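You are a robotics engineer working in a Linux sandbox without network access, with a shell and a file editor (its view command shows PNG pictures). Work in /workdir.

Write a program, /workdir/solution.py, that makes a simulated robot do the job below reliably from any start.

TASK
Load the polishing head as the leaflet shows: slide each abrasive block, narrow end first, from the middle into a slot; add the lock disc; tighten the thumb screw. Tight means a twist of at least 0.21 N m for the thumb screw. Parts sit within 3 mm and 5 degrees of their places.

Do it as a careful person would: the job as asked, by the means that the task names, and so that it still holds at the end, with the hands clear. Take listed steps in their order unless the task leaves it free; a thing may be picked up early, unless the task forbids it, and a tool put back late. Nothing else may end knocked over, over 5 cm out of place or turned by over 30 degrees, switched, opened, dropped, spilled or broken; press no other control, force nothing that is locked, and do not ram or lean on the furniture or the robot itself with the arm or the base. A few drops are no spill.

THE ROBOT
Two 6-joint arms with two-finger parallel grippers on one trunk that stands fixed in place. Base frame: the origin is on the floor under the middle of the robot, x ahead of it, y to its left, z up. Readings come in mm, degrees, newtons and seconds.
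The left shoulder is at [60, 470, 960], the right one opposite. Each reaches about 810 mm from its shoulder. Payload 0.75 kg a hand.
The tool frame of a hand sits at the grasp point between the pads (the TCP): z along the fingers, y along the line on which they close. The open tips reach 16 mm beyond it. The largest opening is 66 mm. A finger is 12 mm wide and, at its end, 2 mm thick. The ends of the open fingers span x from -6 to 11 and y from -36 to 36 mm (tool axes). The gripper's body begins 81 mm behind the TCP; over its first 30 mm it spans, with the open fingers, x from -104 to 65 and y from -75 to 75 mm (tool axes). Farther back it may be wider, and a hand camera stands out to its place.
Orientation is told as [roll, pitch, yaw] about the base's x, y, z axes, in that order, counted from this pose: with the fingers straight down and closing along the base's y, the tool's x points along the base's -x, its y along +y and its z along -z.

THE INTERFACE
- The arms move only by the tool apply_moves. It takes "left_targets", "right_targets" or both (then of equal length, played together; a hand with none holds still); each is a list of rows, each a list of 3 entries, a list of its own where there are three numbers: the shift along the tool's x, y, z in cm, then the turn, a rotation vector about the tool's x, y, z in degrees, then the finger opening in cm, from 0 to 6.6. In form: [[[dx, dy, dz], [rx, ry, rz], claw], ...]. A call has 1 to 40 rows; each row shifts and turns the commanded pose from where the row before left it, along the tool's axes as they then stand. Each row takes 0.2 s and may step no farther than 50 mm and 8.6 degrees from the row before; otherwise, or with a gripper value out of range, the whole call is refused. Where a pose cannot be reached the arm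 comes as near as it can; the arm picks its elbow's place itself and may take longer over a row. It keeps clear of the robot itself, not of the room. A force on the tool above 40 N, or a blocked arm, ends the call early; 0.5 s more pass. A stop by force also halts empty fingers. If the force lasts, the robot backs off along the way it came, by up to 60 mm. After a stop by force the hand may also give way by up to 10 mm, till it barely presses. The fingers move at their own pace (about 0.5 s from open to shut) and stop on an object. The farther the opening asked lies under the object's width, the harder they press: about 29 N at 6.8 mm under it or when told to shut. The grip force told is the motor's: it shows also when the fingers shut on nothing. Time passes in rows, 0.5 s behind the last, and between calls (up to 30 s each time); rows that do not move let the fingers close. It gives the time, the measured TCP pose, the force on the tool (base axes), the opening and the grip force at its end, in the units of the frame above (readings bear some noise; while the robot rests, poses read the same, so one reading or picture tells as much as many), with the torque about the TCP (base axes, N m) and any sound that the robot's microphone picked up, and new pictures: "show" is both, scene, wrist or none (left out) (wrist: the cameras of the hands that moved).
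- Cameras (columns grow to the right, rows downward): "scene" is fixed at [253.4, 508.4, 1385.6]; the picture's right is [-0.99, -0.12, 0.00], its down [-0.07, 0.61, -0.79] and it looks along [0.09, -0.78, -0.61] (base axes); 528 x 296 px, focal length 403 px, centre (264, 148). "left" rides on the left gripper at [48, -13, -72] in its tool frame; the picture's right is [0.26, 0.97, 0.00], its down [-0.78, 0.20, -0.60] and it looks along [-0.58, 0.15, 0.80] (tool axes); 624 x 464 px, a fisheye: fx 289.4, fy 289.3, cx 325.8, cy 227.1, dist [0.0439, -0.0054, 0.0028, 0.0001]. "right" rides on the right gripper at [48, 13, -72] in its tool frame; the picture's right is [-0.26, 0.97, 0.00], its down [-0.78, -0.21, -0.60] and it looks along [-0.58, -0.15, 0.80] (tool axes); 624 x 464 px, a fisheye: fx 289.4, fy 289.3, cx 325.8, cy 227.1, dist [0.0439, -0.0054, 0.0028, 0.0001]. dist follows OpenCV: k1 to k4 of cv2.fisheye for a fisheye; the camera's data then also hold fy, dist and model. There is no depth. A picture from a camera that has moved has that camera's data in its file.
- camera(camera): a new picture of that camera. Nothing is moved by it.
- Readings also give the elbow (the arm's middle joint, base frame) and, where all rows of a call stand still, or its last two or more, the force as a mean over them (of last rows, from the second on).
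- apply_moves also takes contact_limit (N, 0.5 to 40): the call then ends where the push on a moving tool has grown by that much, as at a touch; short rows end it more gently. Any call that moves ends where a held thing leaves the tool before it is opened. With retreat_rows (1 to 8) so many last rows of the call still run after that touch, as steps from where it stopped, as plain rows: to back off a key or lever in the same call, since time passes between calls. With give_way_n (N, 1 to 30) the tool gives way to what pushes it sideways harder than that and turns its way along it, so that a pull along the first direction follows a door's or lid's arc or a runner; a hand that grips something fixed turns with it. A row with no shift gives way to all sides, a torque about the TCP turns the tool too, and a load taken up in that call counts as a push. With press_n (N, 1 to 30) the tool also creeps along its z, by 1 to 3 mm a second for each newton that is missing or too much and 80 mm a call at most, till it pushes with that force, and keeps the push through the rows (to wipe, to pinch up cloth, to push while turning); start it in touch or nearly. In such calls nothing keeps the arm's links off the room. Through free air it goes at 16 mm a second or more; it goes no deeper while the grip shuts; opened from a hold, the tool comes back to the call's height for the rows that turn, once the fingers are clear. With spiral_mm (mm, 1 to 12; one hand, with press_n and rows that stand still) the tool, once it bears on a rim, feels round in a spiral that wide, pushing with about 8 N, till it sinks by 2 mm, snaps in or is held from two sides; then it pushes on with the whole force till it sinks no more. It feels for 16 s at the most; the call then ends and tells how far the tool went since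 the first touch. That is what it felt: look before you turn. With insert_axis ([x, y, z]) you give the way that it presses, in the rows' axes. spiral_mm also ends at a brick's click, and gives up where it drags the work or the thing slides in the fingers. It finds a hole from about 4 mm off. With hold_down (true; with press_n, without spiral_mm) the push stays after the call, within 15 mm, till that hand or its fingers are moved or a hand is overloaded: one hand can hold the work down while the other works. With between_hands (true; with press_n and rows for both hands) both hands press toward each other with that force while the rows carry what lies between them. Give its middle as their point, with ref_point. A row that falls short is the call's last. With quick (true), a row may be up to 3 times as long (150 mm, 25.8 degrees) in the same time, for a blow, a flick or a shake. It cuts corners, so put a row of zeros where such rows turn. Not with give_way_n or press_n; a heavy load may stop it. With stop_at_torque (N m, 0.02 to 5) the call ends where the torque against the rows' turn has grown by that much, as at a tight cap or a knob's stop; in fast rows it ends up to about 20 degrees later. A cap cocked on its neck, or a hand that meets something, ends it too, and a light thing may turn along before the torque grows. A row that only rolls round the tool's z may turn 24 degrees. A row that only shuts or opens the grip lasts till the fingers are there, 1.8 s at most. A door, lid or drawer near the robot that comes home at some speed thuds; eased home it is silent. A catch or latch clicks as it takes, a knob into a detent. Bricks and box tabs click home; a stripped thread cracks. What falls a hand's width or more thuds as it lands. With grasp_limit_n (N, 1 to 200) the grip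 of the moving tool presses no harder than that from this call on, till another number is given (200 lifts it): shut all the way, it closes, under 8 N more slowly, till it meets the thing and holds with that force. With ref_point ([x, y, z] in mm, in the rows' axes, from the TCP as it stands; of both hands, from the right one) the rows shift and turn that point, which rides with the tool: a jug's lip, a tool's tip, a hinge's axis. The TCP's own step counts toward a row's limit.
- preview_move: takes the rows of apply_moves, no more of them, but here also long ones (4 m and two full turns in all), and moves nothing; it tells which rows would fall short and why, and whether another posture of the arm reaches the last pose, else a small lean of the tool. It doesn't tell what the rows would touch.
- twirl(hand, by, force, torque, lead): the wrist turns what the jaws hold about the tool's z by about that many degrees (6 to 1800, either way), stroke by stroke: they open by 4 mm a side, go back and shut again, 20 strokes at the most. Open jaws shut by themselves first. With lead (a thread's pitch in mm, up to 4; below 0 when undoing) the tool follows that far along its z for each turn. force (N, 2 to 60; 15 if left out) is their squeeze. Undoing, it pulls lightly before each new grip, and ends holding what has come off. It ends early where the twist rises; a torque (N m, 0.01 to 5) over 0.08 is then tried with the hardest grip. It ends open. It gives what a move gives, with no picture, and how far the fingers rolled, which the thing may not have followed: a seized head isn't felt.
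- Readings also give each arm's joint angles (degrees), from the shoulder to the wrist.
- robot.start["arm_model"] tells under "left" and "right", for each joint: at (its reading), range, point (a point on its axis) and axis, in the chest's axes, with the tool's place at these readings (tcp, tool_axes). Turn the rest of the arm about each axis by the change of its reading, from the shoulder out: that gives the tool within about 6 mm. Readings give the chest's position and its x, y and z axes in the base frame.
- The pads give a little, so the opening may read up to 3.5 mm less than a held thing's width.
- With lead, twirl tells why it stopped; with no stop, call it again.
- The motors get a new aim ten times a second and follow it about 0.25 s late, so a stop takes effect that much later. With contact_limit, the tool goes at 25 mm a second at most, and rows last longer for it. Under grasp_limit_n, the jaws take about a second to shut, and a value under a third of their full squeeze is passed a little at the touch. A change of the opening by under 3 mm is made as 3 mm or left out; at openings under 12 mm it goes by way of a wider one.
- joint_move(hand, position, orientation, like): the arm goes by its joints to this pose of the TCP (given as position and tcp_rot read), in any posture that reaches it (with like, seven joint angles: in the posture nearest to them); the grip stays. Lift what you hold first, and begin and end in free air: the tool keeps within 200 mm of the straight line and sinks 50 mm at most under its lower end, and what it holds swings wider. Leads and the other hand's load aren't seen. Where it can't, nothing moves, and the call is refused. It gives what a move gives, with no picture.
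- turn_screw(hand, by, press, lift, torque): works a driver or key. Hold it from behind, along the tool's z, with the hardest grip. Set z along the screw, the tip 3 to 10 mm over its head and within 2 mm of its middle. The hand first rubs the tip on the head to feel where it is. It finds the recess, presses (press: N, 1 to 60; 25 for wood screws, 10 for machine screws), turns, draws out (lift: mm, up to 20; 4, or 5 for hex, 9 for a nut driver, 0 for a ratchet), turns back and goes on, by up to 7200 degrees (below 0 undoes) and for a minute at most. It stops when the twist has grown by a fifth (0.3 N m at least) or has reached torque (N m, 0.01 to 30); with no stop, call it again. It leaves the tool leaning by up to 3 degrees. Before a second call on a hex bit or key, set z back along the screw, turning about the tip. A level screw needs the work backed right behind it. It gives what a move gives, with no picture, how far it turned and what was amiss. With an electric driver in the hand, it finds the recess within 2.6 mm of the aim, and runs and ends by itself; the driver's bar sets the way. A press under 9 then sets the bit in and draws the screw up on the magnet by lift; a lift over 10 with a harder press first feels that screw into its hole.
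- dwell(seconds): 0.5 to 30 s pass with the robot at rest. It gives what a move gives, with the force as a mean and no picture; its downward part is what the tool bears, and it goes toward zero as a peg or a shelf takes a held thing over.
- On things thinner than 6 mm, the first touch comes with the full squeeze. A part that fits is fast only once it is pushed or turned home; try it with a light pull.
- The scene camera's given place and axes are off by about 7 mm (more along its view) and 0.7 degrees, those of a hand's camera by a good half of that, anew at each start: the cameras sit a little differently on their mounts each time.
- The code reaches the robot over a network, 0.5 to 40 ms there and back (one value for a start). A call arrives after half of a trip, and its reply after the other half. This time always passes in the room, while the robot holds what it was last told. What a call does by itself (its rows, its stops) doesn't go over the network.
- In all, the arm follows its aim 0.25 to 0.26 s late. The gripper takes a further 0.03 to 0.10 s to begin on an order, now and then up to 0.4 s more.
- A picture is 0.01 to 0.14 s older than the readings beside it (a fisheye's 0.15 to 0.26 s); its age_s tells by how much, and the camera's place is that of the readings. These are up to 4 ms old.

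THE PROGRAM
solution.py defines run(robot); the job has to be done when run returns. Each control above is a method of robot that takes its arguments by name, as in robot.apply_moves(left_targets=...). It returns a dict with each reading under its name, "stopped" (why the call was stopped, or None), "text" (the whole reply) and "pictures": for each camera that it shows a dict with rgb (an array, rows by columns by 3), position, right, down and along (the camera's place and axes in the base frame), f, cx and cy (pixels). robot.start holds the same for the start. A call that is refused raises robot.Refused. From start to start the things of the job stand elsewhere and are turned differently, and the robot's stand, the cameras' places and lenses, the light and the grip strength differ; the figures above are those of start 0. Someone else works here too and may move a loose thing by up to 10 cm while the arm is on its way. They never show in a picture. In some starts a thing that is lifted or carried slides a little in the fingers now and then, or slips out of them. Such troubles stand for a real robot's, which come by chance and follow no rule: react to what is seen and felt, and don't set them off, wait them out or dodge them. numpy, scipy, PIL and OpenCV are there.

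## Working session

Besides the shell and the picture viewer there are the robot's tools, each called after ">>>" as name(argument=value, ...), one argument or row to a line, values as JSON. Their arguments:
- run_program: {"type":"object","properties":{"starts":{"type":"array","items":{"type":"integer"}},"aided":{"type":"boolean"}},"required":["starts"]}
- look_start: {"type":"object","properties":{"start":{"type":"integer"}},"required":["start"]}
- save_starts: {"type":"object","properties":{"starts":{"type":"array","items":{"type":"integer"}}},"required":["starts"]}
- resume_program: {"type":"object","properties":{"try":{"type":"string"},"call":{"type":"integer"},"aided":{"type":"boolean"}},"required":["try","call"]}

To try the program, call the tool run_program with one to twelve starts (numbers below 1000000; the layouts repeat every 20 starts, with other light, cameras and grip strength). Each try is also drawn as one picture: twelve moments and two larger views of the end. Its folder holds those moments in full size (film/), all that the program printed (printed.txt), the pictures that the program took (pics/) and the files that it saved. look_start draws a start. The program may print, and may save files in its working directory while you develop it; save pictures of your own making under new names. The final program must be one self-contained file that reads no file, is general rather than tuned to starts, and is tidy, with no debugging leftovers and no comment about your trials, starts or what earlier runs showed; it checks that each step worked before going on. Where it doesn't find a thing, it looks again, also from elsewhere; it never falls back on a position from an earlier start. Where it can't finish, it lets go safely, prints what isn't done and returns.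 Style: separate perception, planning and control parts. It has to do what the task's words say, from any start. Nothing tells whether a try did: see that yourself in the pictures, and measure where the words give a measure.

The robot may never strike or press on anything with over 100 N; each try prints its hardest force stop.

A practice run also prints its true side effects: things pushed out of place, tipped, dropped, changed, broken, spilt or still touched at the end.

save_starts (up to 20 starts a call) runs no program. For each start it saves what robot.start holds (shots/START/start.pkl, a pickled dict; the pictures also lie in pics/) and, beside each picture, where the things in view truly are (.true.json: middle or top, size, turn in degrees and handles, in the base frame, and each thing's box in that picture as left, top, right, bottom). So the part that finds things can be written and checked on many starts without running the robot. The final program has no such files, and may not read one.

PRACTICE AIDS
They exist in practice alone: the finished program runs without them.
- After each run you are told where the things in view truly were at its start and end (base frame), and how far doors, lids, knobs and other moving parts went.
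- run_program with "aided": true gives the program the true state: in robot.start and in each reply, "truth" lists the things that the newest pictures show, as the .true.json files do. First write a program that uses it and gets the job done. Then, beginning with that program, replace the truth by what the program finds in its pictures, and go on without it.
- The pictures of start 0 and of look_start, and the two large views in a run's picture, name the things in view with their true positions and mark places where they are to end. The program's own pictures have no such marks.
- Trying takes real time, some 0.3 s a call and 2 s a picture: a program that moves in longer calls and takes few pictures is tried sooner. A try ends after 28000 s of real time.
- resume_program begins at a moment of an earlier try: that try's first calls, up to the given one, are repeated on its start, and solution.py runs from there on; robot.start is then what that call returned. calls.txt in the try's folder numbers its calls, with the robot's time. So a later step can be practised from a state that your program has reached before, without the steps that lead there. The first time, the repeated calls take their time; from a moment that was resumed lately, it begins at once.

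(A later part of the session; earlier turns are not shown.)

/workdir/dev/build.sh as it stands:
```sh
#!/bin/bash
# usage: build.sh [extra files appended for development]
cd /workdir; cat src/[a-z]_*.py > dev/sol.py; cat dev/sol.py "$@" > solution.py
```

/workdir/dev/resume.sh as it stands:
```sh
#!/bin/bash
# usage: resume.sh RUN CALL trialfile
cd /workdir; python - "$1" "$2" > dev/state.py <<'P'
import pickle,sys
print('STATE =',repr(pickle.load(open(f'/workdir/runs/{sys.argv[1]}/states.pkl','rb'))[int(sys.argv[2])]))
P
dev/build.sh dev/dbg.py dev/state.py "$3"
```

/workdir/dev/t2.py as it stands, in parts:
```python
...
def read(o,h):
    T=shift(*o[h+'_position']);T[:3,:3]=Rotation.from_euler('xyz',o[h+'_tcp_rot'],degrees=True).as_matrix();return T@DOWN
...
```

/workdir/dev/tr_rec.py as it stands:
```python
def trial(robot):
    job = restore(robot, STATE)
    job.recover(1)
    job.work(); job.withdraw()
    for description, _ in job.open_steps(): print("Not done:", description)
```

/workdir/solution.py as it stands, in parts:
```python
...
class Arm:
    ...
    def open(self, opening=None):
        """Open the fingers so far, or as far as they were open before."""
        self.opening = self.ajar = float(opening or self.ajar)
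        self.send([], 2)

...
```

```bash
cd /workdir; cat src/f_planning.py src/g_control.py
```

```text
# ======================================================================================
# Planning
# ======================================================================================

HOVER = 45.0        # height of the look before a grasp
SLIDE_START = 19.0  # where a block is set down, from the middle of the head toward its slot
RUN_UP = 9.0        # how far behind a block the finger comes down that is to push it


@dataclass(frozen=True, eq=False)
class Grasp:
    pose: np.ndarray    # the tool in the part's frame
    width: float
    cost: float

    @property
    def opening(self):
        return min(self.width + 16, FULL_OPENING)


def grasps(height, depth, faces, leans):
    """Grasps about a point at a height, which the tips pass by depth. Faces are (spin, width, cost).

    With a negative lean, the camera is under the hand and sees the part from the side.
    """
    return [Grasp(shift(z=height) @ turn("z", spin) @ turn("y", lean) @ DOWN @ shift(z=depth), width, cost)
            for spin, width, cost in faces for lean in leans]


LEANS = range(-40, 41, 8)
GRASPS = {BLOCKS: grasps(25, 10, [(0, 22, 0), (180, 22, 0), (90, 42, 25), (270, 42, 25)], LEANS),
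          DISCS: grasps(14, 4, [(spin, 32, 0) for spin in range(0, 360, 30)], range(-32, 9, 8)),
          HOLDERS: grasps(20, 7, [(spin, 50, 0) for spin in range(0, 360, 90)], LEANS),
          SCREWS: grasps(10, 5, [(spin, 31, 0) for spin in range(0, 360, 20)], range(-48, -19, 4))}

# Grasps for turning over what has fallen, and the tilts at which a part is let go and then comes to rest.
TURNING = {BLOCKS: grasps(25, 4, [(0, 22, 0), (180, 22, 0)], range(-96, 97, 8))
           + grasps(25, 4, [(90, 42, 0), (270, 42, 0)], range(-176, 181, 8)),
           SCREWS: grasps(7, 3, [(spin, 31, 0) for spin in range(0, 360, 90)], range(-176, 181, 8))}
LAYINGS = {BLOCKS: ((0, 0), (12, 0), (22, 0), (95, 95)), SCREWS: ((64, 64), (80, 64), (100, 64))}
UPRIGHT = ((0, 0),)
DETOUR = 300.0      # cost of having to turn a part over once more

# The open hand astride a block, with one fingertip low on its wide end.
PUSHES = [Grasp(shift(-21, 0, 13) @ turn("x", side) @ turn("y", -back) @ shift(x=FULL_OPENING / 2) @ turn("z", spin) @ DOWN,
                FULL_OPENING, 20 * (back < 0))
          for spin in (90, 270) for side in range(-32, 33, 8) for back in range(-4, 40, 7)]


@lru_cache
def hand_points(opening):
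    """Points on the fingers, the gripper's body and its camera, and the room that each needs."""
    fingers = finger_shape(opening)
    fingers = np.vstack([fingers.points, *(solid.corners for solid in fingers.solids)])
    body = carry(TCP_IN_TOOL, np.mgrid[-104:65:9j, -75:75:9j, -111:-81:2j].reshape(3, -1).T)
    camera = carry(TCP_IN_TOOL, [[48, -13, -72], [48, 13, -72]])
    room = np.r_[np.full(len(fingers), 1.0), np.full(len(body), 12.0), 24, 24]
    return np.vstack([fingers, body, camera]), room


def eased(rows):
    """Shares of a way that start and end gently, for a way of so many rows at full pace."""
    count = int(np.ceil(1.4 * rows)) + 1
    return 0.5 - 0.5 * np.cos(np.pi * np.arange(1, count + 1) / count)


def any_way_round(pose, step=20):
    return [pose @ turn("z", yaw) for yaw in range(0, 360, step)]


def bearing_of(arm, point):
    return np.degrees(np.arctan2(*(point - arm.chain.shoulder)[1::-1]))


def slot_angles(head):
    """The slots in the leaflet's order: right, left, then the other pairs of opposites."""
    first = 60 * round((-90 - yaw_of(head)) / 60)
    return [(first + angle) % 360 for angle in (0, 180, 60, 240, 120, 300)]


def stands_before(block, angle):
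    """Whether a block, by its pose in the head's frame, can be pushed into the slot at an angle."""
    x, y, z, *rotation = step_between(in_slot(angle, 0), block)
    return 8 < x < SEAT_RADIUS + 3 and abs(y) < 4 and abs(z) < 3 and norm(rotation) < 10


def viewpoint(arm, target, distance, side=0.0, lean=0.0, spin=0.0):
    """A pose within reach from which the arm's camera has a target in open view, or None."""
    bearing = bearing_of(arm, target)
    for more in range(0, 45, 4):
        tool = (shift(*target) @ turn("z", bearing + side * (1 - more / 60)) @ turn("y", -lean - more) @ DOWN
                @ turn("z", spin) @ shift(0.27 * distance - 20, 0, -distance - more))
        if arm.slack(tool) > 0:
            return tool
    return None


def rest_pose(arm):
    x, y, z = arm.chain.shoulder
    return shift(x + 220, 0.85 * y, z + 20) @ DOWN


@dataclass
class Plan:
    """An arm takes a part; with a spot, it only sets it down there for the right arm."""
    arm: object
    part: Part
    grasp: Grasp
    spot: np.ndarray = None


class Planner:
    def __init__(self, scene):
        self.scene = scene
        self.failed = []    # grasps that have not worked out since the last part was taken

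    def clearance(self, tool, opening, without=None, load=None):
        """Room left around the hand, and around the shape that it holds."""
        points, room = hand_points(round(opening))
        if load is not None:
            corners = carry(load.pose, load.part.kind.shape.points[::4])
            points, room = np.vstack([points, corners]), np.r_[room, np.zeros(len(corners))]
        points = carry(tool, points)
        gaps = points[:, 2] - self.scene.table
        for shape, pose in self.scene.bodies(without):
            near = points[:, 2] < pose[2, 3] + 75
            if apart(pose, tool) < 280 and near.any():
                gaps[near] = np.minimum(gaps[near], shape.distance(carry(inv(pose), points[near])))
        return (gaps - room).min()

    def cost(self, arm, grasp, pose, part, spare=0.0):
        """How awkward a grasp is with the part at a pose; infinite if it cannot be done."""
        tool = pose @ grasp.pose
        slack = min(arm.slack(tool), arm.slack(shift(z=HOVER) @ tool)) if tilt_of(tool @ DOWN) < 56 else -np.inf
        if slack < spare:
            return np.inf
        room = min(self.clearance(shift(z=rise) @ tool, grasp.opening, part) for rise in (0, 25))
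        if room < 0:
            return np.inf
        points = carry(tool, hand_points(round(grasp.opening))[0])
        behind_head = points[:, 0] - self.scene.head[0, 3] - 0.35 * (points[:, 2] - self.scene.table)
        overhang = max(0.0, behind_head.max() - PLATE_RADIUS - 30)
        return 0.5 * tilt_of(tool @ DOWN) + 5 * max(0.0, 4 - room) + 0.4 * max(0.0, 12 - slack) + overhang

    def suited(self, arm, choices, goals, part, combine=min):
        """The grasps that can hold a part at any of the goals (with max: at all), and their costs, best first."""
        costs = [(grasp.cost + combine(self.cost(arm, grasp, goal, part, 0.5) for goal in goals), grasp)
                 for grasp in choices]
        return sorted((pair for pair in costs if pair[0] < np.inf), key=lambda pair: pair[0])

    def handiest(self, arm, goals):
        """The goal at which the arm can best hold its load as it lies in the fingers, or None."""
        grasp = Grasp(inv(arm.load.pose), arm.load.width, 0)
        cost, index = min(((self.cost(arm, grasp, goal, None, -1), index) for index, goal in enumerate(goals)),
                          default=(np.inf, 0))
        return goals[index] if cost < np.inf else None

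    def best(self, arm, suited, pose, part):
        """The cheapest of the suited grasps for taking a part at a pose."""
        best = (np.inf, None)
        for cost, grasp in suited:
            if cost < best[0]:
                cost += self.cost(arm, grasp, pose, part, 0.5) + 15 * self.failed.count(grasp)
                best = min(best, (cost, grasp), key=lambda pair: pair[0])
        return best

    def free_spots(self, part, arms):
        """Free places on the table between those where parts have stood, the handiest first."""
        places = np.array(self.scene.places, np.float32)
        table = cv2.convexHull(places)
        (x0, y0), (x1, y1) = places.min(0), places.max(0)
        taken = [(self.scene.head, PLATE_RADIUS + 10)]
        taken += [(other.pose, other.kind.radius) for other in self.scene.parts if other is not part]
        spots = []
        for x, y in np.mgrid[x0:x1:12, y0:y1:12].reshape(2, -1).T:
            spot = shift(x, y, self.scene.table)
            room = min(apart(spot, pose) - radius for pose, radius in taken) - part.kind.radius
            if room > 6 and cv2.pointPolygonTest(table, (x, y), True) > 0.6 * part.kind.radius - 25:
                reach = max(norm(arm.chain.shoulder[:2] - (x, y)) for arm in arms)
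                spots.append((max(reach, 560) - 1.5 * min(room, 35), spot))
        return [spot for _, spot in sorted(spots, key=lambda pair: pair[0])]

    def relay(self, giver, taker, part, suited):
        """Cost and plan for setting a part down so that the taker has a suited grasp on it, or can right it."""
        kind = part.kind
        if kind is SCREWS or kind is BLOCKS and tilt_of(part.pose) > 45:
            picks, layings = self.suited(giver, TURNING[kind], [part.pose], part), product(LAYINGS[kind], range(0, 360, 90))
            suited = suited + [(DETOUR, grasp) for grasp in TURNING[kind] if 40 < tilt_of(grasp.pose @ DOWN) < 70]
        else:
            picks, layings = self.suited(giver, GRASPS[kind], [part.pose], part)[:12], product(UPRIGHT, [0])
        ways = [(kind.shape.laid(tilt, spin), kind.shape.laid(rest, spin), tilt - rest) for (tilt, rest), spin in layings]
        best = (np.inf, None)
        spots = self.free_spots(part, (giver, taker))[:60:3] if picks else []
        for tried, spot in enumerate(spots):
            if best[1] and tried > (1 if best[0] < DETOUR else 4):
                break
            for (loose, resting, rock), yaw in product(ways, range(0, 360, 30)):
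                footing = spot @ turn("z", yaw_of(part.pose) + yaw)
                cost, grasp = self.best(giver, picks, footing @ loose, part)
                if cost + rock < best[0]:
                    cost += rock + self.best(taker, suited, footing @ resting, part)[0] + 0.03 * abs(wrap(yaw))
                    best = min(best, (cost, Plan(giver, part, grasp, footing @ loose)), key=lambda pair: pair[0])
        return best

    def lay_aside(self, arm, near):
        """A pose on the table, handy for the near arm too, in which an arm can let go of its load; or None."""
        part, closing = arm.load.part, arm.load.pose[1]
        spin = np.degrees(np.arctan2(-closing[0], closing[1]))
        footings = [pose for spot in self.free_spots(part, [arm, near])[:40:2] for pose in any_way_round(spot, 30)]
        for tilt, _ in LAYINGS.get(part.kind, UPRIGHT):
            stances = [part.kind.shape.laid(tilt, spin + side) for side in (0, 180)]
            pose = self.handiest(arm, [footing @ stance for footing, stance in product(footings, stances)])
            if pose is not None:
                return pose
        return None

    def fetch(self, arms, takers, parts, goals):
        """The next move toward one of the takers holding one of the parts, fit for one of the goals; or None."""
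        options, plans = [], []
        for taker, part in product(takers, parts):
            suited = self.suited(taker, GRASPS[part.kind], goals, part)
            cost, grasp = self.best(taker, suited, part.pose, part)
            if suited:
                options.append((taker, part, suited))
                plans.append((cost, Plan(taker, part, grasp)))
        for taker, part, suited in sorted(options, key=lambda option: option[1].pose[1, 3]):
            if min(cost for cost, _ in plans) > suited[0][0] + 30 and not self.scene.holder_of(part):
                for giver in arms:
                    cost, plan = self.relay(giver, taker, part, suited[:200 if part.kind is SCREWS else 24])
                    plans.append((suited[0][0] + 20 + 0.2 * (cost - suited[0][0]), plan))
        cost, plan = min(plans, key=lambda pair: pair[0], default=(np.inf, None))
        return plan if cost < np.inf else None

    def bring_holder(self, giver, taker, holder, goals):
        """Plan for moving the holder to where the taker can draw the screw and hold it at one of the goals."""
        suited = [(cost, Grasp(shift(z=HOLDER_HEIGHT) @ grasp.pose, grasp.width, grasp.cost))
                  for cost, grasp in self.suited(taker, GRASPS[SCREWS], goals, None)]
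        return self.relay(giver, taker, holder, suited[:24])[1]

    def stroke(self, arm, knob):
        """The most upright grasp on the knob, and how far either way the arm can turn it about its bearing."""
        for lean, half in ((0, 150), (8, 55), (16, 55), (24, 55), (32, 45), (40, 35)):
            grasp = Grasp(shift(z=9) @ turn("y", -lean) @ DOWN @ shift(-TCP_IN_TOOL[0, 3], 0, 5), 30, 0)
            if all(self.cost(arm, grasp, knob @ turn("z", yaw), None, 2) < np.inf
                   for yaw in np.linspace(-half, half, 7)):
                return grasp, half
        return None, 0

    def route(self, arm, goal):
        """Joint paths to a goal: up, across as low as is safe, and down."""
        start, chain = arm.tool, arm.chain
        for floor in self.scene.table + np.arange(30, 260, 15):
            a, b = (shift(z=max(0.0, floor - pose[2, 3])) @ pose for pose in (start, goal))
            first, last = chain.inverse(a), chain.inverse(b)
            across = []
            for share in eased(max(np.abs(last - first).max() / 7, norm(b[:3, 3] - a[:3, 3]) / 35)):
                tool = chain.forward(first + share * (last - first))
                across.append(shift(z=a[2, 3] + share * (b[2, 3] - a[2, 3]) - tool[2, 3]) @ tool)
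            if all(self.clearance(tool, max(arm.opening, arm.width), load=arm.load) > 20 for tool in [a, *across]):
                break
        return [[chain.inverse(tool) for tool in leg] for leg in (straight(start, a), across, straight(b, goal)) if leg]


def straight(start, goal, pace=25.0):
    """Poses along a straight way; pace is the longest step."""
    whole = step_between(start, goal)
    rows = max(norm(whole[:3]) / pace, norm(whole[3:]) / 6)
    return [start @ nudge(share * whole) for share in eased(rows)] if rows > 1e-3 else []


# ======================================================================================
# Control
# ======================================================================================

class Setback(Exception):
    """A step did not work out; it may work at another try."""


class Friction:
    """Kalman filter for how far the joints trail their command.

    A moving joint trails by the centre of its dead band plus or minus half its width. The
    filter also corrects the commanded pose, which is known only roughly after a stop.
    """

    CENTRE = np.array([0, -0.5, 0.2, 0.2, -0.2, 0])
    SCATTER = np.array([0.08, 0.15, 0.25, 0.15, 0.25, 0.2])

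    def __init__(self):
        self.centre = self.CENTRE
        self.half = np.array([0.25, 0.75, 0.3, 0.12, 0.1, 0.25])
        self.covariance = np.diag(np.r_[np.zeros(6), np.full(6, 0.3), 0.3 * self.half] ** 2)

    def lead(self, directions):
        return self.centre + directions * self.half

    def doubt_command(self, jacobian, degrees=0.5):
        self.covariance[:6], self.covariance[:, :6] = 0, 0
        self.covariance[:6, :6] = degrees ** 2 * jacobian @ jacobian.T

    def doubt_load(self):
        self.covariance[6:12, 6:12] += np.diag([0, 0.5, 0.3, 0.1, 0.1, 0]) ** 2

    def learn(self, jacobian, trail, directions, travel):
        """Take in the trail after a free move; returns the correction of the commanded pose."""
        drift = np.r_[np.zeros(6), np.full(6, min(0.03 + 0.01 * travel, 0.25)), np.full(6, 0.005)]
        self.covariance += np.diag(drift ** 2)
        moved = directions != 0
        slopes = np.c_[-inv(jacobian), np.eye(6), np.diag(directions)][moved]
        surprise = (trail - self.lead(directions))[moved]

        def variance():
            return slopes @ self.covariance @ slopes.T + np.diag(self.SCATTER[moved] ** 2)

        if (surprise ** 2 > np.maximum(16 * variance().diagonal(), 4)).any():
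            note("  surprise", surprise)
            self.doubt_command(jacobian, np.abs(surprise).max())
        gain = self.covariance @ slopes.T @ inv(variance())
        change = gain @ surprise
        self.covariance -= gain @ slopes @ self.covariance
        self.centre = np.clip(self.centre + change[6:12], self.CENTRE - 2.5, self.CENTRE + 2.5)
        self.half = np.clip(self.half + change[12:], 0.02, 1.5)
        return nudge(change[:6])


@dataclass
class Load:
    """What a hand holds: a part, its pose in the tool frame, and its width between the pads."""
    part: Part
    pose: np.ndarray
    width: float


class Arm:
    """One arm with its camera. Poses and joint angles are true ones: readings plus offsets."""

    def __init__(self, robot, hand):
        self.robot, self.hand, self.chain = robot, hand, Chain(hand)
        self.load = None
        self.offsets = np.zeros(6)
        self.friction = Friction()
        self.picture = robot.start["pictures"][hand]
        self.lens = Lens(self.picture)
        self.mount = None
        self.reply = robot.start
        self.opening = self.ajar = FULL_OPENING
        self.restart_command()

    @property
    def reading(self):
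        pose = shift(*self.reply[f"{self.hand}_position"])
        pose[:3, :3] = Rotation.from_euler("xyz", self.reply[f"{self.hand}_tcp_rot"], degrees=True).as_matrix()
        return self.chain.inverse(pose @ DOWN @ inv(TCP_IN_TOOL))

    @property
    def joints(self):
        return self.reading + self.offsets

    @property
    def tool(self):
        return self.chain.forward(self.joints)

    @property
    def width(self):
        return self.reply[f"{self.hand}_gripper_width"]

    @property
    def twist(self):
        """Torque that the wrist gives about the tool's z, the joint's own friction included."""
        return -self.tool[:3, 2] @ self.reply[f"{self.hand}_wrist_torque"]

    def slack(self, tool):
        """Degrees left to the nearest joint limit or to the trunk at a pose; negative if out of reach."""
        joints = self.chain.inverse(tool) - self.offsets
        return min((joints - Chain.LOW).min(), (Chain.HIGH - joints).min(), trunk_room(tool) / 2 - 4)

    def restart_command(self):
        self.command = self.chain.forward(self.reading + self.friction.centre)
        self.friction.doubt_command(self.chain.jacobian(self.reading))

    def send(self, commands, pause, **options):
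        """Run the commanded poses as rows, then stand still for pause rows."""
        steps = []
        for goal in commands:
            at, to = self.command @ TCP_IN_TOOL, goal @ TCP_IN_TOOL
            whole = step_between(at, to)
            for parts in range(int(max(norm(whole[:3]) / 48, norm(whole[3:]) / 8.4)) + 1, 0, -1):
                steps.append(step_between(at, to) / parts)
                at = at @ nudge(steps[-1])
            self.command = goal
        rows = [[list(step[:3] / 10), list(step[3:]), self.opening / 10] for step in steps + [np.zeros(6)] * pause]
        short = False
        for first in range(0, len(rows), 40):
            try:
                self.reply = self.robot.apply_moves(**{f"{self.hand}_targets": rows[first:first + 40]}, **options)
            except self.robot.Refused as refusal:
                self.restart_command()
                raise Setback(f"a move of the {self.hand} arm was refused: {refusal}")
            if self.reply["stopped"]:
                self.restart_command()
                raise Setback(f"the {self.hand} arm was stopped: {self.reply['stopped']}")
            short |= "out of reach" in self.reply["text"]
        if short:
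            self.restart_command()

    def follow(self, path, push=None, **options):
        """Run a path of joint angles, each joint led by its dead band.

        In touch with something, push is how far the command lies beyond the path.
        """
        start = self.joints
        at, directions, commands = start.copy(), np.zeros(6), []

        def command(joints):
            if push is not None:
                joints = self.chain.inverse(shift(*push) @ self.chain.forward(joints))
            aim = joints - self.offsets + self.friction.lead(directions)
            return self.chain.forward(np.clip(aim, Chain.LOW - (2, 2, 7, 2, 4, 3), Chain.HIGH + 2))

        for joints in path:
            moving = np.abs(joints - at) > 0.025
            fresh = (moving & (directions == 0)).any()
            directions[moving] = np.sign(joints - at)[moving]
            if fresh:
                commands.append(command(at))
            at[moving] = joints[moving]
            commands.append(command(joints))
        self.send(commands, 1, **options)
        if push is None:
            crept = self.joints - start
            directions = np.where((directions == 0) & (np.abs(crept) > 0.1), np.sign(crept), directions)
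            aim = self.chain.inverse(self.command)
            self.command = self.friction.learn(self.chain.jacobian(aim), aim - self.reading, directions,
                                               np.abs(crept).max()) @ self.command

    def line(self, goal, pace=25.0, push=None):
        self.follow([self.chain.inverse(tool) for tool in straight(self.tool, goal, pace)], push)

    def settle(self, goal, within, weights=(1, 1, 0.6, 1, 1, 1)):
        """Close in on a goal by the readings. Every joint that moves adds scatter, so few do."""
        for _ in range(8):
            joints, tool = self.joints, self.tool
            miss = step_between(tool, goal) * weights
            if norm(miss) < within:
                break
            slopes = np.array([step_between(tool, self.chain.forward(joints + 0.1 * axis)) * weights / 0.1
                               for axis in np.eye(6)]).T
            steps = [np.linalg.lstsq(slopes * used, miss, rcond=None)[0] * used for used in product((0, 1), repeat=6)]
            step = min(steps[1:], key=lambda step: norm(slopes @ step - miss) ** 2
                       + 0.06 ** 2 * norm(slopes[:, step != 0]) ** 2 + 0.05 * norm(step) ** 2)
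            self.follow([joints + 0.6 * step, joints + step])

    def relax(self):
        """Take the load off the motors where the arm stands."""
        self.follow([self.joints], push=np.zeros(3))

    def open(self, opening=None):
        """Open the fingers so far, or as far as they were open before."""
        self.opening = self.ajar = float(opening or self.ajar)
        self.send([], 2)

    def shut(self, force=200):
        self.opening = 0.0
        self.send([], 2, grasp_limit_n=force)

    def snap(self):
        self.send([], 1, show="wrist")
        self.picture = self.reply["pictures"][self.hand]
        return self.picture

    @property
    def held(self):
        """The load as a body in the base frame, in a list."""
        return [(self.load.part.kind.shape, self.tool @ self.load.pose)] if self.load else []

    def view(self):
        return View(self.lens, self.picture, self.tool, self.mount, self.width)

    def look(self):
        self.snap()
        return self.view()


class Wrist:
    """Turns a knob with a grasp on it, and feels the twist."""

    SEATED, ENOUGH, AIM = 0.11, 0.27, 0.35    # N m
    RUNNING_GRIP = 18                         # N; the pads slip before they can strain the thread

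    def __init__(self, arm, grasp):
        self.arm, self.grasp = arm, grasp
        self.rolled = self.friction = self.hardest = 0.0

    def roll(self, angle, push=None):
        """Turn the hand clockwise about the knob's axis."""
        knob = self.arm.tool @ inv(self.grasp.pose)
        self.arm.follow([self.arm.chain.inverse(knob @ turn("z", -share * angle) @ self.grasp.pose)
                         for share in eased(abs(angle) / 8)], push)
        self.rolled += angle

    def feel_friction(self):
        """Read the wrist's own friction while the open hand turns."""
        readings = []
        for _ in range(8):
            self.roll(5)
            readings.append(self.arm.twist)
        self.friction = np.mean(readings[1:])
        note("  friction", np.array(readings))

    def steady_twist(self):
        readings = [self.arm.twist]
        for _ in range(2):
            self.arm.send([], 1)
            readings.append(self.arm.twist)
        return np.mean(readings) - self.friction

    def stroke(self, length):
        """Grip and turn: briskly while the screw runs free, in small steps once it bears."""
        self.rolled, twist, bearing, felt = 0.0, 0.0, self.hardest > self.SEATED, []
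        self.arm.shut(200 if bearing else self.RUNNING_GRIP)
        if abs(self.arm.width - self.grasp.width) > 4:
            raise Setback("the fingers did not shut on the knob")
        while self.rolled < length and twist < self.AIM:
            self.roll(3.5 if bearing else min(25, length - self.rolled), push=(0, 0, -1))
            twist = self.arm.twist - self.friction
            if twist > self.SEATED:
                twist = self.steady_twist()
            felt.append(twist)
            self.hardest = max(self.hardest, twist)
            if bearing != (twist > self.SEATED):
                bearing = not bearing
                self.arm.shut(200 if bearing else self.RUNNING_GRIP)
        note("  stroke", np.array(felt), self.arm.width)
```

```bash
cd /workdir; cat src/h_job.py
```

```text
# ======================================================================================
# The job
# ======================================================================================

def note(*words):
    pass


class Job:
    def __init__(self, robot):
        self.left, self.right = Arm(robot, "left"), Arm(robot, "right")
        self.scene = self.planner = None
        self.working = self.left
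        self.calibrated = self.tight = False
        self.holder_home = None

    # ---- moving and looking ----

    def use(self, arm):
        """Move the other arm out of the way."""
        if self.working is not arm:
            self.go(self.working, rest_pose(self.working))
            self.working = arm
            arm.send([], 1)

    def go(self, arm, goal):
        if self.planner:
            for leg in self.planner.route(arm, goal):
                arm.follow(leg)
        else:
            arm.line(goal, 35.0)

    def look_around(self, arm):
        view = arm.look()
        self.scene.see_parts(view, arm.held)
        return view

    def first_sight(self):
        """Look down from above the workspace until the head is seen."""
        arm = self.right
        self.use(arm)
        x, y, z = arm.chain.shoulder
        for ahead, across in ((340, 320), (420, 320), (300, 440), (420, 180), (260, 260)):
            self.go(arm, shift(x + ahead, y + across, z + 10) @ DOWN)
            pictures = [arm.picture, arm.snap()]
            arm.mount = find_mount(arm.lens, arm.hand, pictures, arm.width)
            fit = find_head(arm.view(), np.arange(z - 290, z - 100, 15))
            if fit:
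                return fit.pose
        raise Setback("the polishing head was not found")

    def get_bearings(self):
        """Look at the head from several sides with each arm, and calibrate the arms by it."""
        head = self.first_sight()
        self.scene = Scene(shift(*head[:3, 3]) @ turn("z", yaw_of(head)))
        self.planner = Planner(self.scene)
        arms, sightings = {arm.hand: arm for arm in (self.right, self.left)}, []
        for hand, arm in arms.items():
            self.use(arm)
            pictures = [arm.picture]
            for stance in ((190, 35, 25, 0), (140, 0, 20, 70), (190, -35, 25, 0), (150, 0, 10, -70), (115, 0, 0, 0),
                           (230, 0, 30, 0), (170, 20, 10, 30), (170, -20, 10, -30)):
                tool = viewpoint(arm, head[:3, 3], *stance)
                if tool is None or sum(sighting[0] == hand for sighting in sightings) == 5:
                    continue
                self.go(arm, tool)
                pictures.append(arm.snap())
                if arm.mount is None:
                    arm.mount = find_mount(arm.lens, hand, pictures, arm.width)
                view = arm.view()
                fit = find_head(view, head[2, 3] + np.array([-15, 0, 15]))
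                if fit:
                    sightings.append((hand, arm.reading, inv(view.camera) @ fit.pose))
            if sum(sighting[0] == hand for sighting in sightings) < 3:
                raise Setback(f"the {hand} camera did not see the head well enough")
        offsets, mounts, head = calibrate({hand: arm.chain for hand, arm in arms.items()},
                                          {hand: arm.mount for hand, arm in arms.items()}, sightings)
        for hand, arm in arms.items():
            arm.offsets, arm.mount = offsets[hand], mounts[hand]
        self.scene = Scene(head)
        self.planner = Planner(self.scene)
        self.calibrated = True
        note("calibrated", offsets, head[:3, 3], yaw_of(head))
        self.survey(self.all_found)

    def all_found(self):
        held = [arm.load.part for arm in (self.left, self.right) if arm.load]
        return all(sum(part.kind is kind for part in self.scene.parts + held) >= self.scene.loose(kind) for kind in KINDS)

    def survey(self, done):
        """Look round the head, in widening rounds, until done() says that enough has been seen."""
        rounds = [(200, bearing, 0) for bearing in (105, 150, 195, 240, 280)] + [(0, 0, 0)]
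        rounds += [(270, bearing, spin) for spin in (40, -40) for bearing in (280, 245, 210, 175, 140, 105, 80)]
        for radius, bearing, spin in rounds:
            if done():
                return True
            target = self.scene.head[:3, 3] + carry(turn("z", bearing), [radius, 0, -PLATE_HEIGHT])
            arm = self.left if target[1] > 0 else self.right
            tool = viewpoint(arm, target, 210, spin=spin)
            if tool is not None:
                self.use(arm)
                self.go(arm, tool)
                self.look_around(arm)
        return done()

    def look_at_head(self, arm):
        view = arm.look()
        if not self.scene.see_head(view, arm.held):
            raise Setback("the head is not in sight")
        return view

    def check_load(self, arm, view):
        """Measure anew how the hand holds its load."""
        load = arm.load
        if abs(arm.width - load.width) > 6:
            raise Setback(f"the {load.part.kind.name} has left the fingers")
        fit = find_held(view, load.part.kind.shape, load.pose, self.scene.bodies())
        note("  held", step_between(load.pose, inv(view.tool) @ fit.pose), round(fit.score, 2), fit.count, arm.width)
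        if fit.score > 0.35:
            load.pose = inv(view.tool) @ fit.pose

    def measure(self, arm):
        """Look at the head and the arm's load; returns the load's pose in the head's frame."""
        view = self.look_at_head(arm)
        if DISCS in self.scene.mounted:
            self.scene.see_mounted(view, DISCS, arm.held)
        self.check_load(arm, view)
        return inv(self.scene.head) @ arm.tool @ arm.load.pose

    def looks_at_head(self, arm):
        """Views of the head: from where the arm is, then from either side."""
        yield self.look_at_head(arm)
        for side in (25, -25):
            tool = viewpoint(arm, self.scene.head[:3, 3], 150, side, 20)
            if tool is not None:
                self.go(arm, tool)
                yield self.look_at_head(arm)

    def locate(self, part, views):
        """Where a part stands on the head, in the head's frame, by the first of the views that shows it."""
        for view in views:
            seen = fit_part(view, part.kind, part.pose, self.scene.bodies(part))
            if seen:
                part.update(seen)
                return inv(self.scene.head) @ part.pose
        raise Setback(f"the {part.kind.name} is not where it should be")

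    # ---- handling ----

    def take(self, plan):
        """Look closely, and shut the fingers on the part. False if the scene is not as planned."""
        arm, part, grasp = plan.arm, plan.part, plan.grasp
        note("take", arm.hand, part.kind.name, part.pose[:3, 3], round(yaw_of(part.pose)), "lead", round(part.lead, 2),
             "spin", round(yaw_of(grasp.pose @ DOWN)), "lean", round(tilt_of(grasp.pose @ DOWN)), plan.spot is not None and plan.spot[:2, 3])
        self.use(arm)
        self.go(arm, shift(z=HOVER) @ part.pose @ grasp.pose)
        arm.open(grasp.opening)
        for rise, within in ((HOVER, 15), (0, 5)):
            expected = part.pose
            view = self.look_around(arm) if rise else arm.look()
            seen = part in self.scene.parts and fit_part(view, part.kind, part.pose, self.scene.bodies(part))
            if seen:
                part.update(seen)
            moved = step_between(expected, part.pose)
            note("  seen", bool(seen), moved, round(part.lead, 2))
            if not seen or norm(moved) > within or self.planner.cost(arm, grasp, part.pose, part, -1) == np.inf:
                if not rise:
                    arm.line(shift(z=HOVER) @ arm.tool)
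                if not seen:
                    self.planner.failed.append(grasp)
                    self.scene.upset = True
                return False
            goal = part.pose @ grasp.pose
            if rise:
                arm.settle(shift(z=rise) @ goal, 4.0)
            if apart(arm.tool, goal) < 6:
                arm.line(goal, 15.0)
                arm.settle(goal, 1.5 if rise else 0.9)
            if apart(arm.tool, goal) > 5 or arm.tool[2, 3] > goal[2, 3] + 8:
                self.planner.failed.append(grasp)
                raise Setback(f"the hand did not get to the {part.kind.name}")
        arm.shut()
        held = inv(arm.tool) @ part.pose
        note("  shut", arm.width, step_between(inv(grasp.pose), held))
        if abs(arm.width - grasp.width) > 5:
            self.planner.failed.append(grasp)
            raise Setback(f"the fingers did not shut on the {part.kind.name}")
        self.scene.parts.remove(part)
        self.planner.failed.clear()
        arm.friction.doubt_load()
        arm.load = Load(part, shift(y=-carry(held, grasp.pose[:3, 3])[1]) @ held, arm.width)
        return True

    def release(self, arm):
        """Let go of the load where it is, and lift the hand clear. Returns the part."""
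        part = arm.load.part
        part.pose = arm.tool @ arm.load.pose
        arm.relax()
        arm.load = None
        arm.open()
        arm.friction.doubt_load()
        self.scene.parts.append(part)
        arm.line(shift(z=HOVER) @ arm.tool, 15.0)
        return part

    def set_down(self, arm, spot):
        """Set the held part down at a pose on the table, and see how it has come to rest."""
        self.go(arm, shift(z=20) @ spot @ inv(arm.load.pose))
        self.check_load(arm, self.look_around(arm))
        goal = spot @ inv(arm.load.pose)
        if arm.slack(goal) < -1.5 or self.planner.clearance(goal, arm.width, load=arm.load) < -5:
            raise Setback("the place on the table cannot be used")
        arm.line(goal, 6.0, push=(0, 0, -4))
        note("  down", step_between(goal, arm.tool))
        self.release(arm).pose = spot
        self.scene.upset |= bool(tilt_of(spot) > 1)
        self.look_around(arm)

    def put_aside(self, arm):
        """Set the held part down on any free spot, so that it can be taken anew."""
        spot = self.planner.lay_aside(arm, self.right)
        if spot is None:
            raise Setback("no place was found for the held part")
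        self.set_down(arm, spot)

    def fetch(self, kind, takers, goals):
        """Get a part of a kind into a taker's hand; returns the arm and the handiest of the goals on the head."""
        scene, planner = self.scene, self.planner
        for _ in range(10):
            arm, poses = self.working, [scene.head @ goal for goal in goals]
            if arm.load:
                pose = planner.handiest(arm, poses) if arm in takers and arm.load.part.kind is kind else None
                if pose is not None:
                    return arm, inv(scene.head) @ pose
                self.put_aside(arm)
            if not self.survey(lambda: scene.of_kind(kind)):
                raise Setback(f"no {kind.name} was found")
            parts = list(filter(scene.is_on_plate, scene.of_kind(kind))) or scene.of_kind(kind)
            plan = planner.fetch((self.left, self.right), takers, parts, poses)
            if plan is None and scene.holder_of(parts[0]):
                plan = self.borrow_holder(parts[0], poses)
            if plan is None:
                raise Setback(f"no {kind.name} is within reach")
            if self.take(plan) and plan.spot is not None:
                self.set_down(plan.arm, plan.spot)
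        raise Setback(f"no {kind.name} could be taken")

    def borrow_holder(self, screw, goals):
        """Plan for bringing the screw over in its holder, or None."""
        holder = self.scene.holder_of(screw)
        self.scene.parts.remove(screw)
        if self.holder_home is None:
            self.holder_home = holder.pose
        return self.planner.bring_holder(self.left, self.right, holder, goals)

    def tool_for(self, arm, place):
        """The tool's pose that puts the arm's load at a place in the head's frame."""
        tool = self.scene.head @ place @ inv(arm.load.pose)
        if arm.slack(tool) < -2.5:
            raise Setback("the part lies in the fingers so that its place is out of reach")
        return tool

    def hover(self, arm, place, height):
        """Carry the load to above a place on the head, and look."""
        self.go(arm, self.tool_for(arm, shift(z=height) @ place))
        note("  above", step_between(place, self.measure(arm)))

    def align(self, arm, place, across, upward=2.0, turned=2.0):
        """Bring the load to a place in the head's frame, by sight. Less is asked for at each further try."""
        for leeway in (1, 1, 1.2, 1.5, 2):
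            goal = self.tool_for(arm, place)
            arm.line(goal, 8.0)
            arm.settle(goal, 0.7 * across * leeway)
            miss = step_between(place, self.measure(arm))
            note("  aligned", miss)
            if max(norm(miss[:2]) / across, abs(miss[2]) / upward, norm(miss[3:]) / turned) < leeway:
                return
        raise Setback("the part could not be lined up")

    # ---- the blocks ----

    def load_block(self):
        angle = next(angle for angle in slot_angles(self.scene.head) if angle not in self.scene.filled)
        for block, slot in product(self.scene.of_kind(BLOCKS), range(0, 360, 60)):
            if slot not in self.scene.filled and stands_before(inv(self.scene.head) @ block.pose, slot):
                return self.slide_home(block, slot)
        return self.slide_home(self.place_block(angle), angle)

    def place_block(self, angle):
        """Stand a block in the middle of the head, with its narrow end toward a slot."""
        arm, place = self.fetch(BLOCKS, [self.right], [in_slot(angle, SLIDE_START)])
        self.hover(arm, place, 35)
        self.align(arm, shift(z=4) @ place, 1.8, 3, 3)
        arm.line(self.tool_for(arm, shift(z=-1.5) @ place), 3.0, push=(0, 0, 0))
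        note("  down", step_between(place, inv(self.scene.head) @ arm.tool @ arm.load.pose))
        block = self.release(arm)
        block.pose, block.lead = self.scene.head @ place, 1.0
        return block

    def slide_home(self, block, angle):
        """Push a block that stands before or in its slot up to the stop."""
        arm, scene = self.right, self.scene
        radius = apart(block.pose, scene.head)
        ends = [scene.head @ in_slot(angle, r) for r in (radius - RUN_UP, SEAT_RADIUS + 3)]
        pushes = self.planner.suited(arm, PUSHES, ends, block, max)
        if not pushes:
            raise Setback("the slot is out of reach")
        push = pushes[0][1]
        note("  push", pushes[0][0], step_between(np.eye(4), push.pose @ DOWN))

        def tool_at(radius, height=0.0):
            return scene.head @ in_slot(angle, radius, height) @ push.pose

        def see_radius():
            seen = self.locate(block, [self.look_at_head(arm)])
            note("  block", step_between(in_slot(angle, SEAT_RADIUS), seen))
            if not stands_before(seen, angle):
                raise Setback("the block does not stand in line with its slot")
            return norm(seen[:2, 3])

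        self.use(arm)
        self.go(arm, tool_at(radius - RUN_UP, 35))
        arm.open(push.opening)
        radius = see_radius()
        for beyond in (3, 6, 9):
            if radius > SEAT_RADIUS - 1:
                break
            arm.settle(tool_at(radius - RUN_UP, 35), 2.5)
            arm.line(tool_at(radius - RUN_UP, 2), 10.0)
            arm.settle(tool_at(see_radius() - RUN_UP, 2), 1.8)
            arm.line(tool_at(SEAT_RADIUS + beyond, -1), 5.0, push=(0, 0, 0))
            note("  pushed", step_between(in_slot(angle, SEAT_RADIUS), inv(scene.head) @ arm.tool @ inv(push.pose)), arm.reply["right_force"])
            block.pose = scene.head @ in_slot(angle, SEAT_RADIUS - 1)
            arm.line(tool_at(SEAT_RADIUS - RUN_UP), 5.0)
            arm.line(tool_at(SEAT_RADIUS - RUN_UP, 35), 12.0)
            radius = see_radius()
        if radius < SEAT_RADIUS - 1.5:
            raise Setback("the block did not slide home")
        scene.parts.remove(block)
        scene.filled += (angle,)

    # ---- the disc and the screw ----

    def add_disc(self):
        arm, place = self.fetch(DISCS, [self.right], any_way_round(np.eye(4)))
        self.hover(arm, place, 60)
        for height, across in ((44, 1.3), (10, 1.0), (0.5, 0.7)):
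            self.align(arm, shift(z=height) @ place, across, 1.5)
        disc = self.release(arm)
        seen = self.locate(disc, self.looks_at_head(arm))
        note("  disc", step_between(place, seen))
        if norm(seen[:2, 3]) > 3 or seen[2, 3] > 2:
            raise Setback("the disc does not lie flat between the blocks")
        self.scene.parts.remove(disc)
        self.scene.mounted[DISCS] = seen

    def add_screw(self):
        """Stand the screw in the disc's hole."""
        scene = self.scene
        arm, place = self.fetch(SCREWS, [self.left, self.right], any_way_round(shift(z=SHANK_LENGTH + 6), 10))
        place = shift(z=-6) @ place

        def over_disc(height):
            return shift(*scene.mounted[DISCS][:2, 3], height) @ place

        self.hover(arm, place, HUB_HEIGHT + 30)
        for dab, aside in enumerate([(0, 0)] * 6 + list(circle(1.6, 6))):
            if dab % 3 == 0:
                self.align(arm, over_disc(HUB_HEIGHT + 3), 1.2, turned=2.5)
            arm.line(self.tool_for(arm, shift(*aside) @ over_disc(HUB_HEIGHT - 9)), 3.0, push=(0, 0, 0))
            tip = carry(self.measure(arm), [0, 0, -SHANK_LENGTH])
            note("  tip", tip - scene.mounted[DISCS][:3, 3])
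            if tip[2] < HUB_HEIGHT - 3:
                break
        else:
            raise Setback("the screw did not go into the disc's hole")
        arm.line(self.tool_for(arm, shift(z=-5) @ place), 4.0, push=(0, 0, 0))
        note("  down", step_between(place, self.measure(arm)))
        screw = self.release(arm)
        screw.pose = scene.head @ over_disc(0)
        seen = self.locate(screw, self.looks_at_head(arm))
        note("  screw", step_between(place, seen))
        if norm(seen[:2, 3]) > 4.5 or seen[2, 3] > SHANK_LENGTH + 3:
            raise Setback("the screw does not stand in the disc's hole")
        scene.parts.remove(screw)
        scene.mounted[SCREWS] = seen

    def tighten(self):
        """Turn the knob clockwise, stroke by stroke, until the wrist feels it tight."""
        arm, scene = self.right, self.scene

        def knob():
            x, y, z = scene.head[:3, 3]
            return shift(x, y, z + scene.mounted[SCREWS][2, 3]) @ turn("z", bearing_of(arm, scene.head[:3, 3]))

        def find_knob():
            if not any(scene.see_mounted(view, SCREWS) for view in self.looks_at_head(arm)):
                del scene.mounted[SCREWS]
                raise Setback("the screw is not in its place")
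            note("  knob", scene.mounted[SCREWS][:3, 3])

        grasp, half = self.planner.stroke(arm, knob())
        if grasp is None:
            raise Setback("the knob is out of reach")
        self.use(arm)
        self.go(arm, shift(z=HOVER) @ knob() @ turn("z", half) @ grasp.pose)
        arm.open(grasp.opening)
        wrist = Wrist(arm, grasp)
        wrist.feel_friction()
        wrist.roll(-wrist.rolled)
        find_knob()
        self.go(arm, knob() @ turn("z", half) @ grasp.pose)
        for _ in range(1500 // half):
            scene.see_mounted(self.look_at_head(arm), SCREWS)
            note("  knob", scene.mounted[SCREWS][:3, 3])
            arm.settle(knob() @ turn("z", half) @ grasp.pose, 1.0)
            wrist.stroke(2 * half)
            arm.open()
            if wrist.hardest > Wrist.ENOUGH:
                break
            wrist.roll(-wrist.rolled)
        arm.line(shift(z=HOVER) @ arm.tool, 15.0)
        find_knob()
        if wrist.hardest < Wrist.ENOUGH or scene.mounted[SCREWS][2, 3] > HUB_HEIGHT + 3.5:
            raise Setback("the screw did not come tight on the disc")
        self.tight = True

    def return_holder(self):
        scene, home, arm = self.scene, self.holder_home, self.left
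        if not self.survey(lambda: arm.load or scene.of_kind(HOLDERS)):
            raise Setback("the screw holder was not found")
        if not arm.load:
            holder = min(scene.of_kind(HOLDERS), key=lambda part: apart(part.pose, home))
            if apart(holder.pose, home) < 12 and abs(wrap(yaw_of(holder.pose) - yaw_of(home))) < 10:
                self.holder_home = None
                return
            suited = self.planner.suited(arm, GRASPS[HOLDERS], [home], holder)
            grasp = self.planner.best(arm, suited, holder.pose, holder)[1]
            if grasp is None or not self.take(Plan(arm, holder, grasp)):
                raise Setback("the screw holder could not be taken")
        self.set_down(arm, home)

    # ---- the whole ----

    def open_steps(self):
        """What is still to do, in order: a description and a method for each step."""
        if not self.calibrated:
            return [("finding the head, and all that follows", self.get_bearings)]
        scene = self.scene
        steps = [("sliding a block into its slot", self.load_block)] * scene.loose(BLOCKS)
        steps += [("adding the lock disc", self.add_disc)] * scene.loose(DISCS)
        steps += [("setting in the thumb screw", self.add_screw)] * scene.loose(SCREWS)
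        steps += [("tightening the thumb screw", self.tighten)] * (not self.tight)
        return steps + [("putting the screw holder back", self.return_holder)] * (self.holder_home is not None)

    def come_clear(self):
        """Open an empty hand, and lift it above the parts."""
        arm = self.working
        arm.send([], 3)
        if arm.load and abs(arm.width - arm.load.width) > 6:
            arm.load = None
            arm.friction.doubt_load()
        if not arm.load:
            arm.open()
        if self.calibrated:
            arm.line(shift(z=max(0.0, self.scene.table + 120 - arm.tool[2, 3])) @ arm.tool, 12.0)

    def recover(self, setbacks):
        """Come clear after so many setbacks in a row, and see how things stand."""
        self.come_clear()
        if not self.calibrated:
            return
        arm, self.scene.upset = self.working, True
        self.look_around(arm)
        if arm.load and setbacks % 2 == 0:
            self.put_aside(arm)
        if not arm.load:
            self.survey(self.all_found)

    def work(self):
        setbacks = 0
        for _ in range(40):
            if setbacks > 6 or not self.open_steps():
                break
            try:
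                if setbacks:
                    self.recover(setbacks)
                self.open_steps()[0][1]()
                setbacks = 0
            except Setback as setback:
                print(f"Setback: {setback}")
                setbacks += 1

    def withdraw(self):
        """Set down what is still held, and take the hands away."""
        arm = self.working
        for step in (self.come_clear, lambda: arm.load and self.put_aside(arm), lambda: self.go(arm, rest_pose(arm))):
            try:
                step()
            except Setback as setback:
                print(f"Setback: {setback}")


def run(robot):
    job = Job(robot)
    job.work()
    job.withdraw()
    for description, _ in job.open_steps():
        print(f"Not done: {description}")
```

```bash
cd /workdir; ls runs; tail -3 runs/036_start3/calls.txt; head -3 runs/036_start3/calls.txt; cat /tmp/ed.py; ls /tmp/*.py; dev/resume.sh 036_start3 157 dev/tr_rec.py; python -c "import ast;ast.parse(open('solution.py').read())"; python -m pyflakes solution.py 2>/dev/null | head
```

```text
002_start1
003_start8
004_start11
005_start9
006_start9
007_start8
008_start9
009_start8
010_start8
011_start8
012_start8
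013_start8
014_start8
015_start8
016_start8
017_start8
018_start8
019_start8
020_start8
021_start8
022_start8
023_start8
024_start8
025_start0
025_start10
025_start14
025_start5
026_start5
027_start5
028_start12
028_start13
028_start14
028_start15
028_start16
028_start17
028_start2
028_start3
028_start4
028_start5
028_start6
028_start7
029_start4
030_start5
031_start5
032_start5
033_start5
034_start3
035_start4
036_start3
187 411.8 s apply_moves
188 414.4 s apply_moves
189 415.1 s apply_moves
1 4.4 s apply_moves
2 5.1 s apply_moves
3 8.6 s apply_moves
def sub(f, a, b, n=1):
    f = '/workdir/src/' + f
    s = open(f).read(); assert s.count(a) == n, (f, a, s.count(a)); open(f, 'w').write(s.replace(a, b))
def between(f, a, b, new):
    """replace from the start of a up to (not including) b"""
    f = '/workdir/src/' + f
    s = open(f).read(); assert s.count(a) == 1, (a, s.count(a)); i = s.index(a); j = s.index(b, i + 1); open(f, 'w').write(s[:i] + new + s[j:])
/tmp/ed.py
```

>>> resume_program(
  try="036_start3",
  call=189,
)

```text
start 3: the program ran to its end; ended at 1494 s after 507 calls; force stops 0; side effects: none; picture: runs/037_start3/film.png
truly, at the start (base frame, mm): abrasive block middle [299.0, 6.0, 740.0], turned -107.0 degrees; abrasive block middle [277.0, -69.0, 740.0], turned -96.0 degrees; abrasive block middle [333.0, -115.0, 740.0], turned -85.0 degrees; abrasive block middle [336.0, -228.0, 740.0], turned -175.0 degrees; abrasive block middle [387.0, -359.0, 740.0], turned -19.0 degrees; abrasive block middle [488.0, -365.0, 740.0], turned -21.0 degrees; lock disc middle [413.0, -40.0, 729.0], turned -88.0 degrees; thumb screw middle [388.0, 85.0, 744.0], turned -68.0 degrees; screw holder middle [388.0, 85.0, 734.0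], turned -65.0 degrees; laid stone strip middle [553.0, 2.0, 728.0], turned 44.0 degrees; laid stone strip middle [555.0, 107.0, 728.0], turned 44.0 degrees; laid stone strip middle [566.0, 54.0, 728.0], turned -46.0 degrees; laid stone strip middle [577.0, 1.0, 728.0], turned 44.0 degrees; laid stone strip middle [579.0, 106.0, 728.0], turned 44.0 degrees; laid stone strip middle [590.0, 53.0, 728.0], turned -46.0 degrees; polishing head middle [475.0, -210.0, 746.0], turned -90.0 degrees
truly, at the end (base frame, mm): abrasive block middle [533.0, -243.0, 784.0], turned -30.0 degrees; abrasive block middle [418.0, -176.0, 784.0], turned 150.0 degrees; abrasive block middle [475.0, -144.0, 784.0], turned 90.0 degrees; abrasive block middle [532.0, -177.0, 784.0], turned 30.0 degrees; abrasive block middle [476.0, -277.0, 784.0], turned -90.0 degrees; abrasive block middle [418.0, -244.0, 784.0], turned -150.0 degrees; lock disc middle [475.0, -210.0, 773.0], turned -113.0 degrees; thumb screw middle [475.0, -210.0, 779.0], turned -101.0 degrees; broken stone strip middle [533.0, 378.0, 724.0], turned -28.0 degrees; polishing head middle [475.0, -210.0, 746.0], turned -90.0 degrees; laid stone strip middle [571.0, 264.0, 728.0], turned -46.0 degrees; screw holder middle [387.0, 85.0, 734.0], turned -65.0 degrees; laid stone strip middle [558.0, 212.0, 728.0], turned 44.0 degrees; laid stone strip middle [595.0, 264.0, 728.0], turned -46.0 degrees; laid stone strip middle [581.0, 212.0, 728.0], turned 44.0 degrees; nail brush middle [645.0, 405.0, 737.0], turned -98.0 degrees
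calls 507 robot time 1493.7 cpu 105
```

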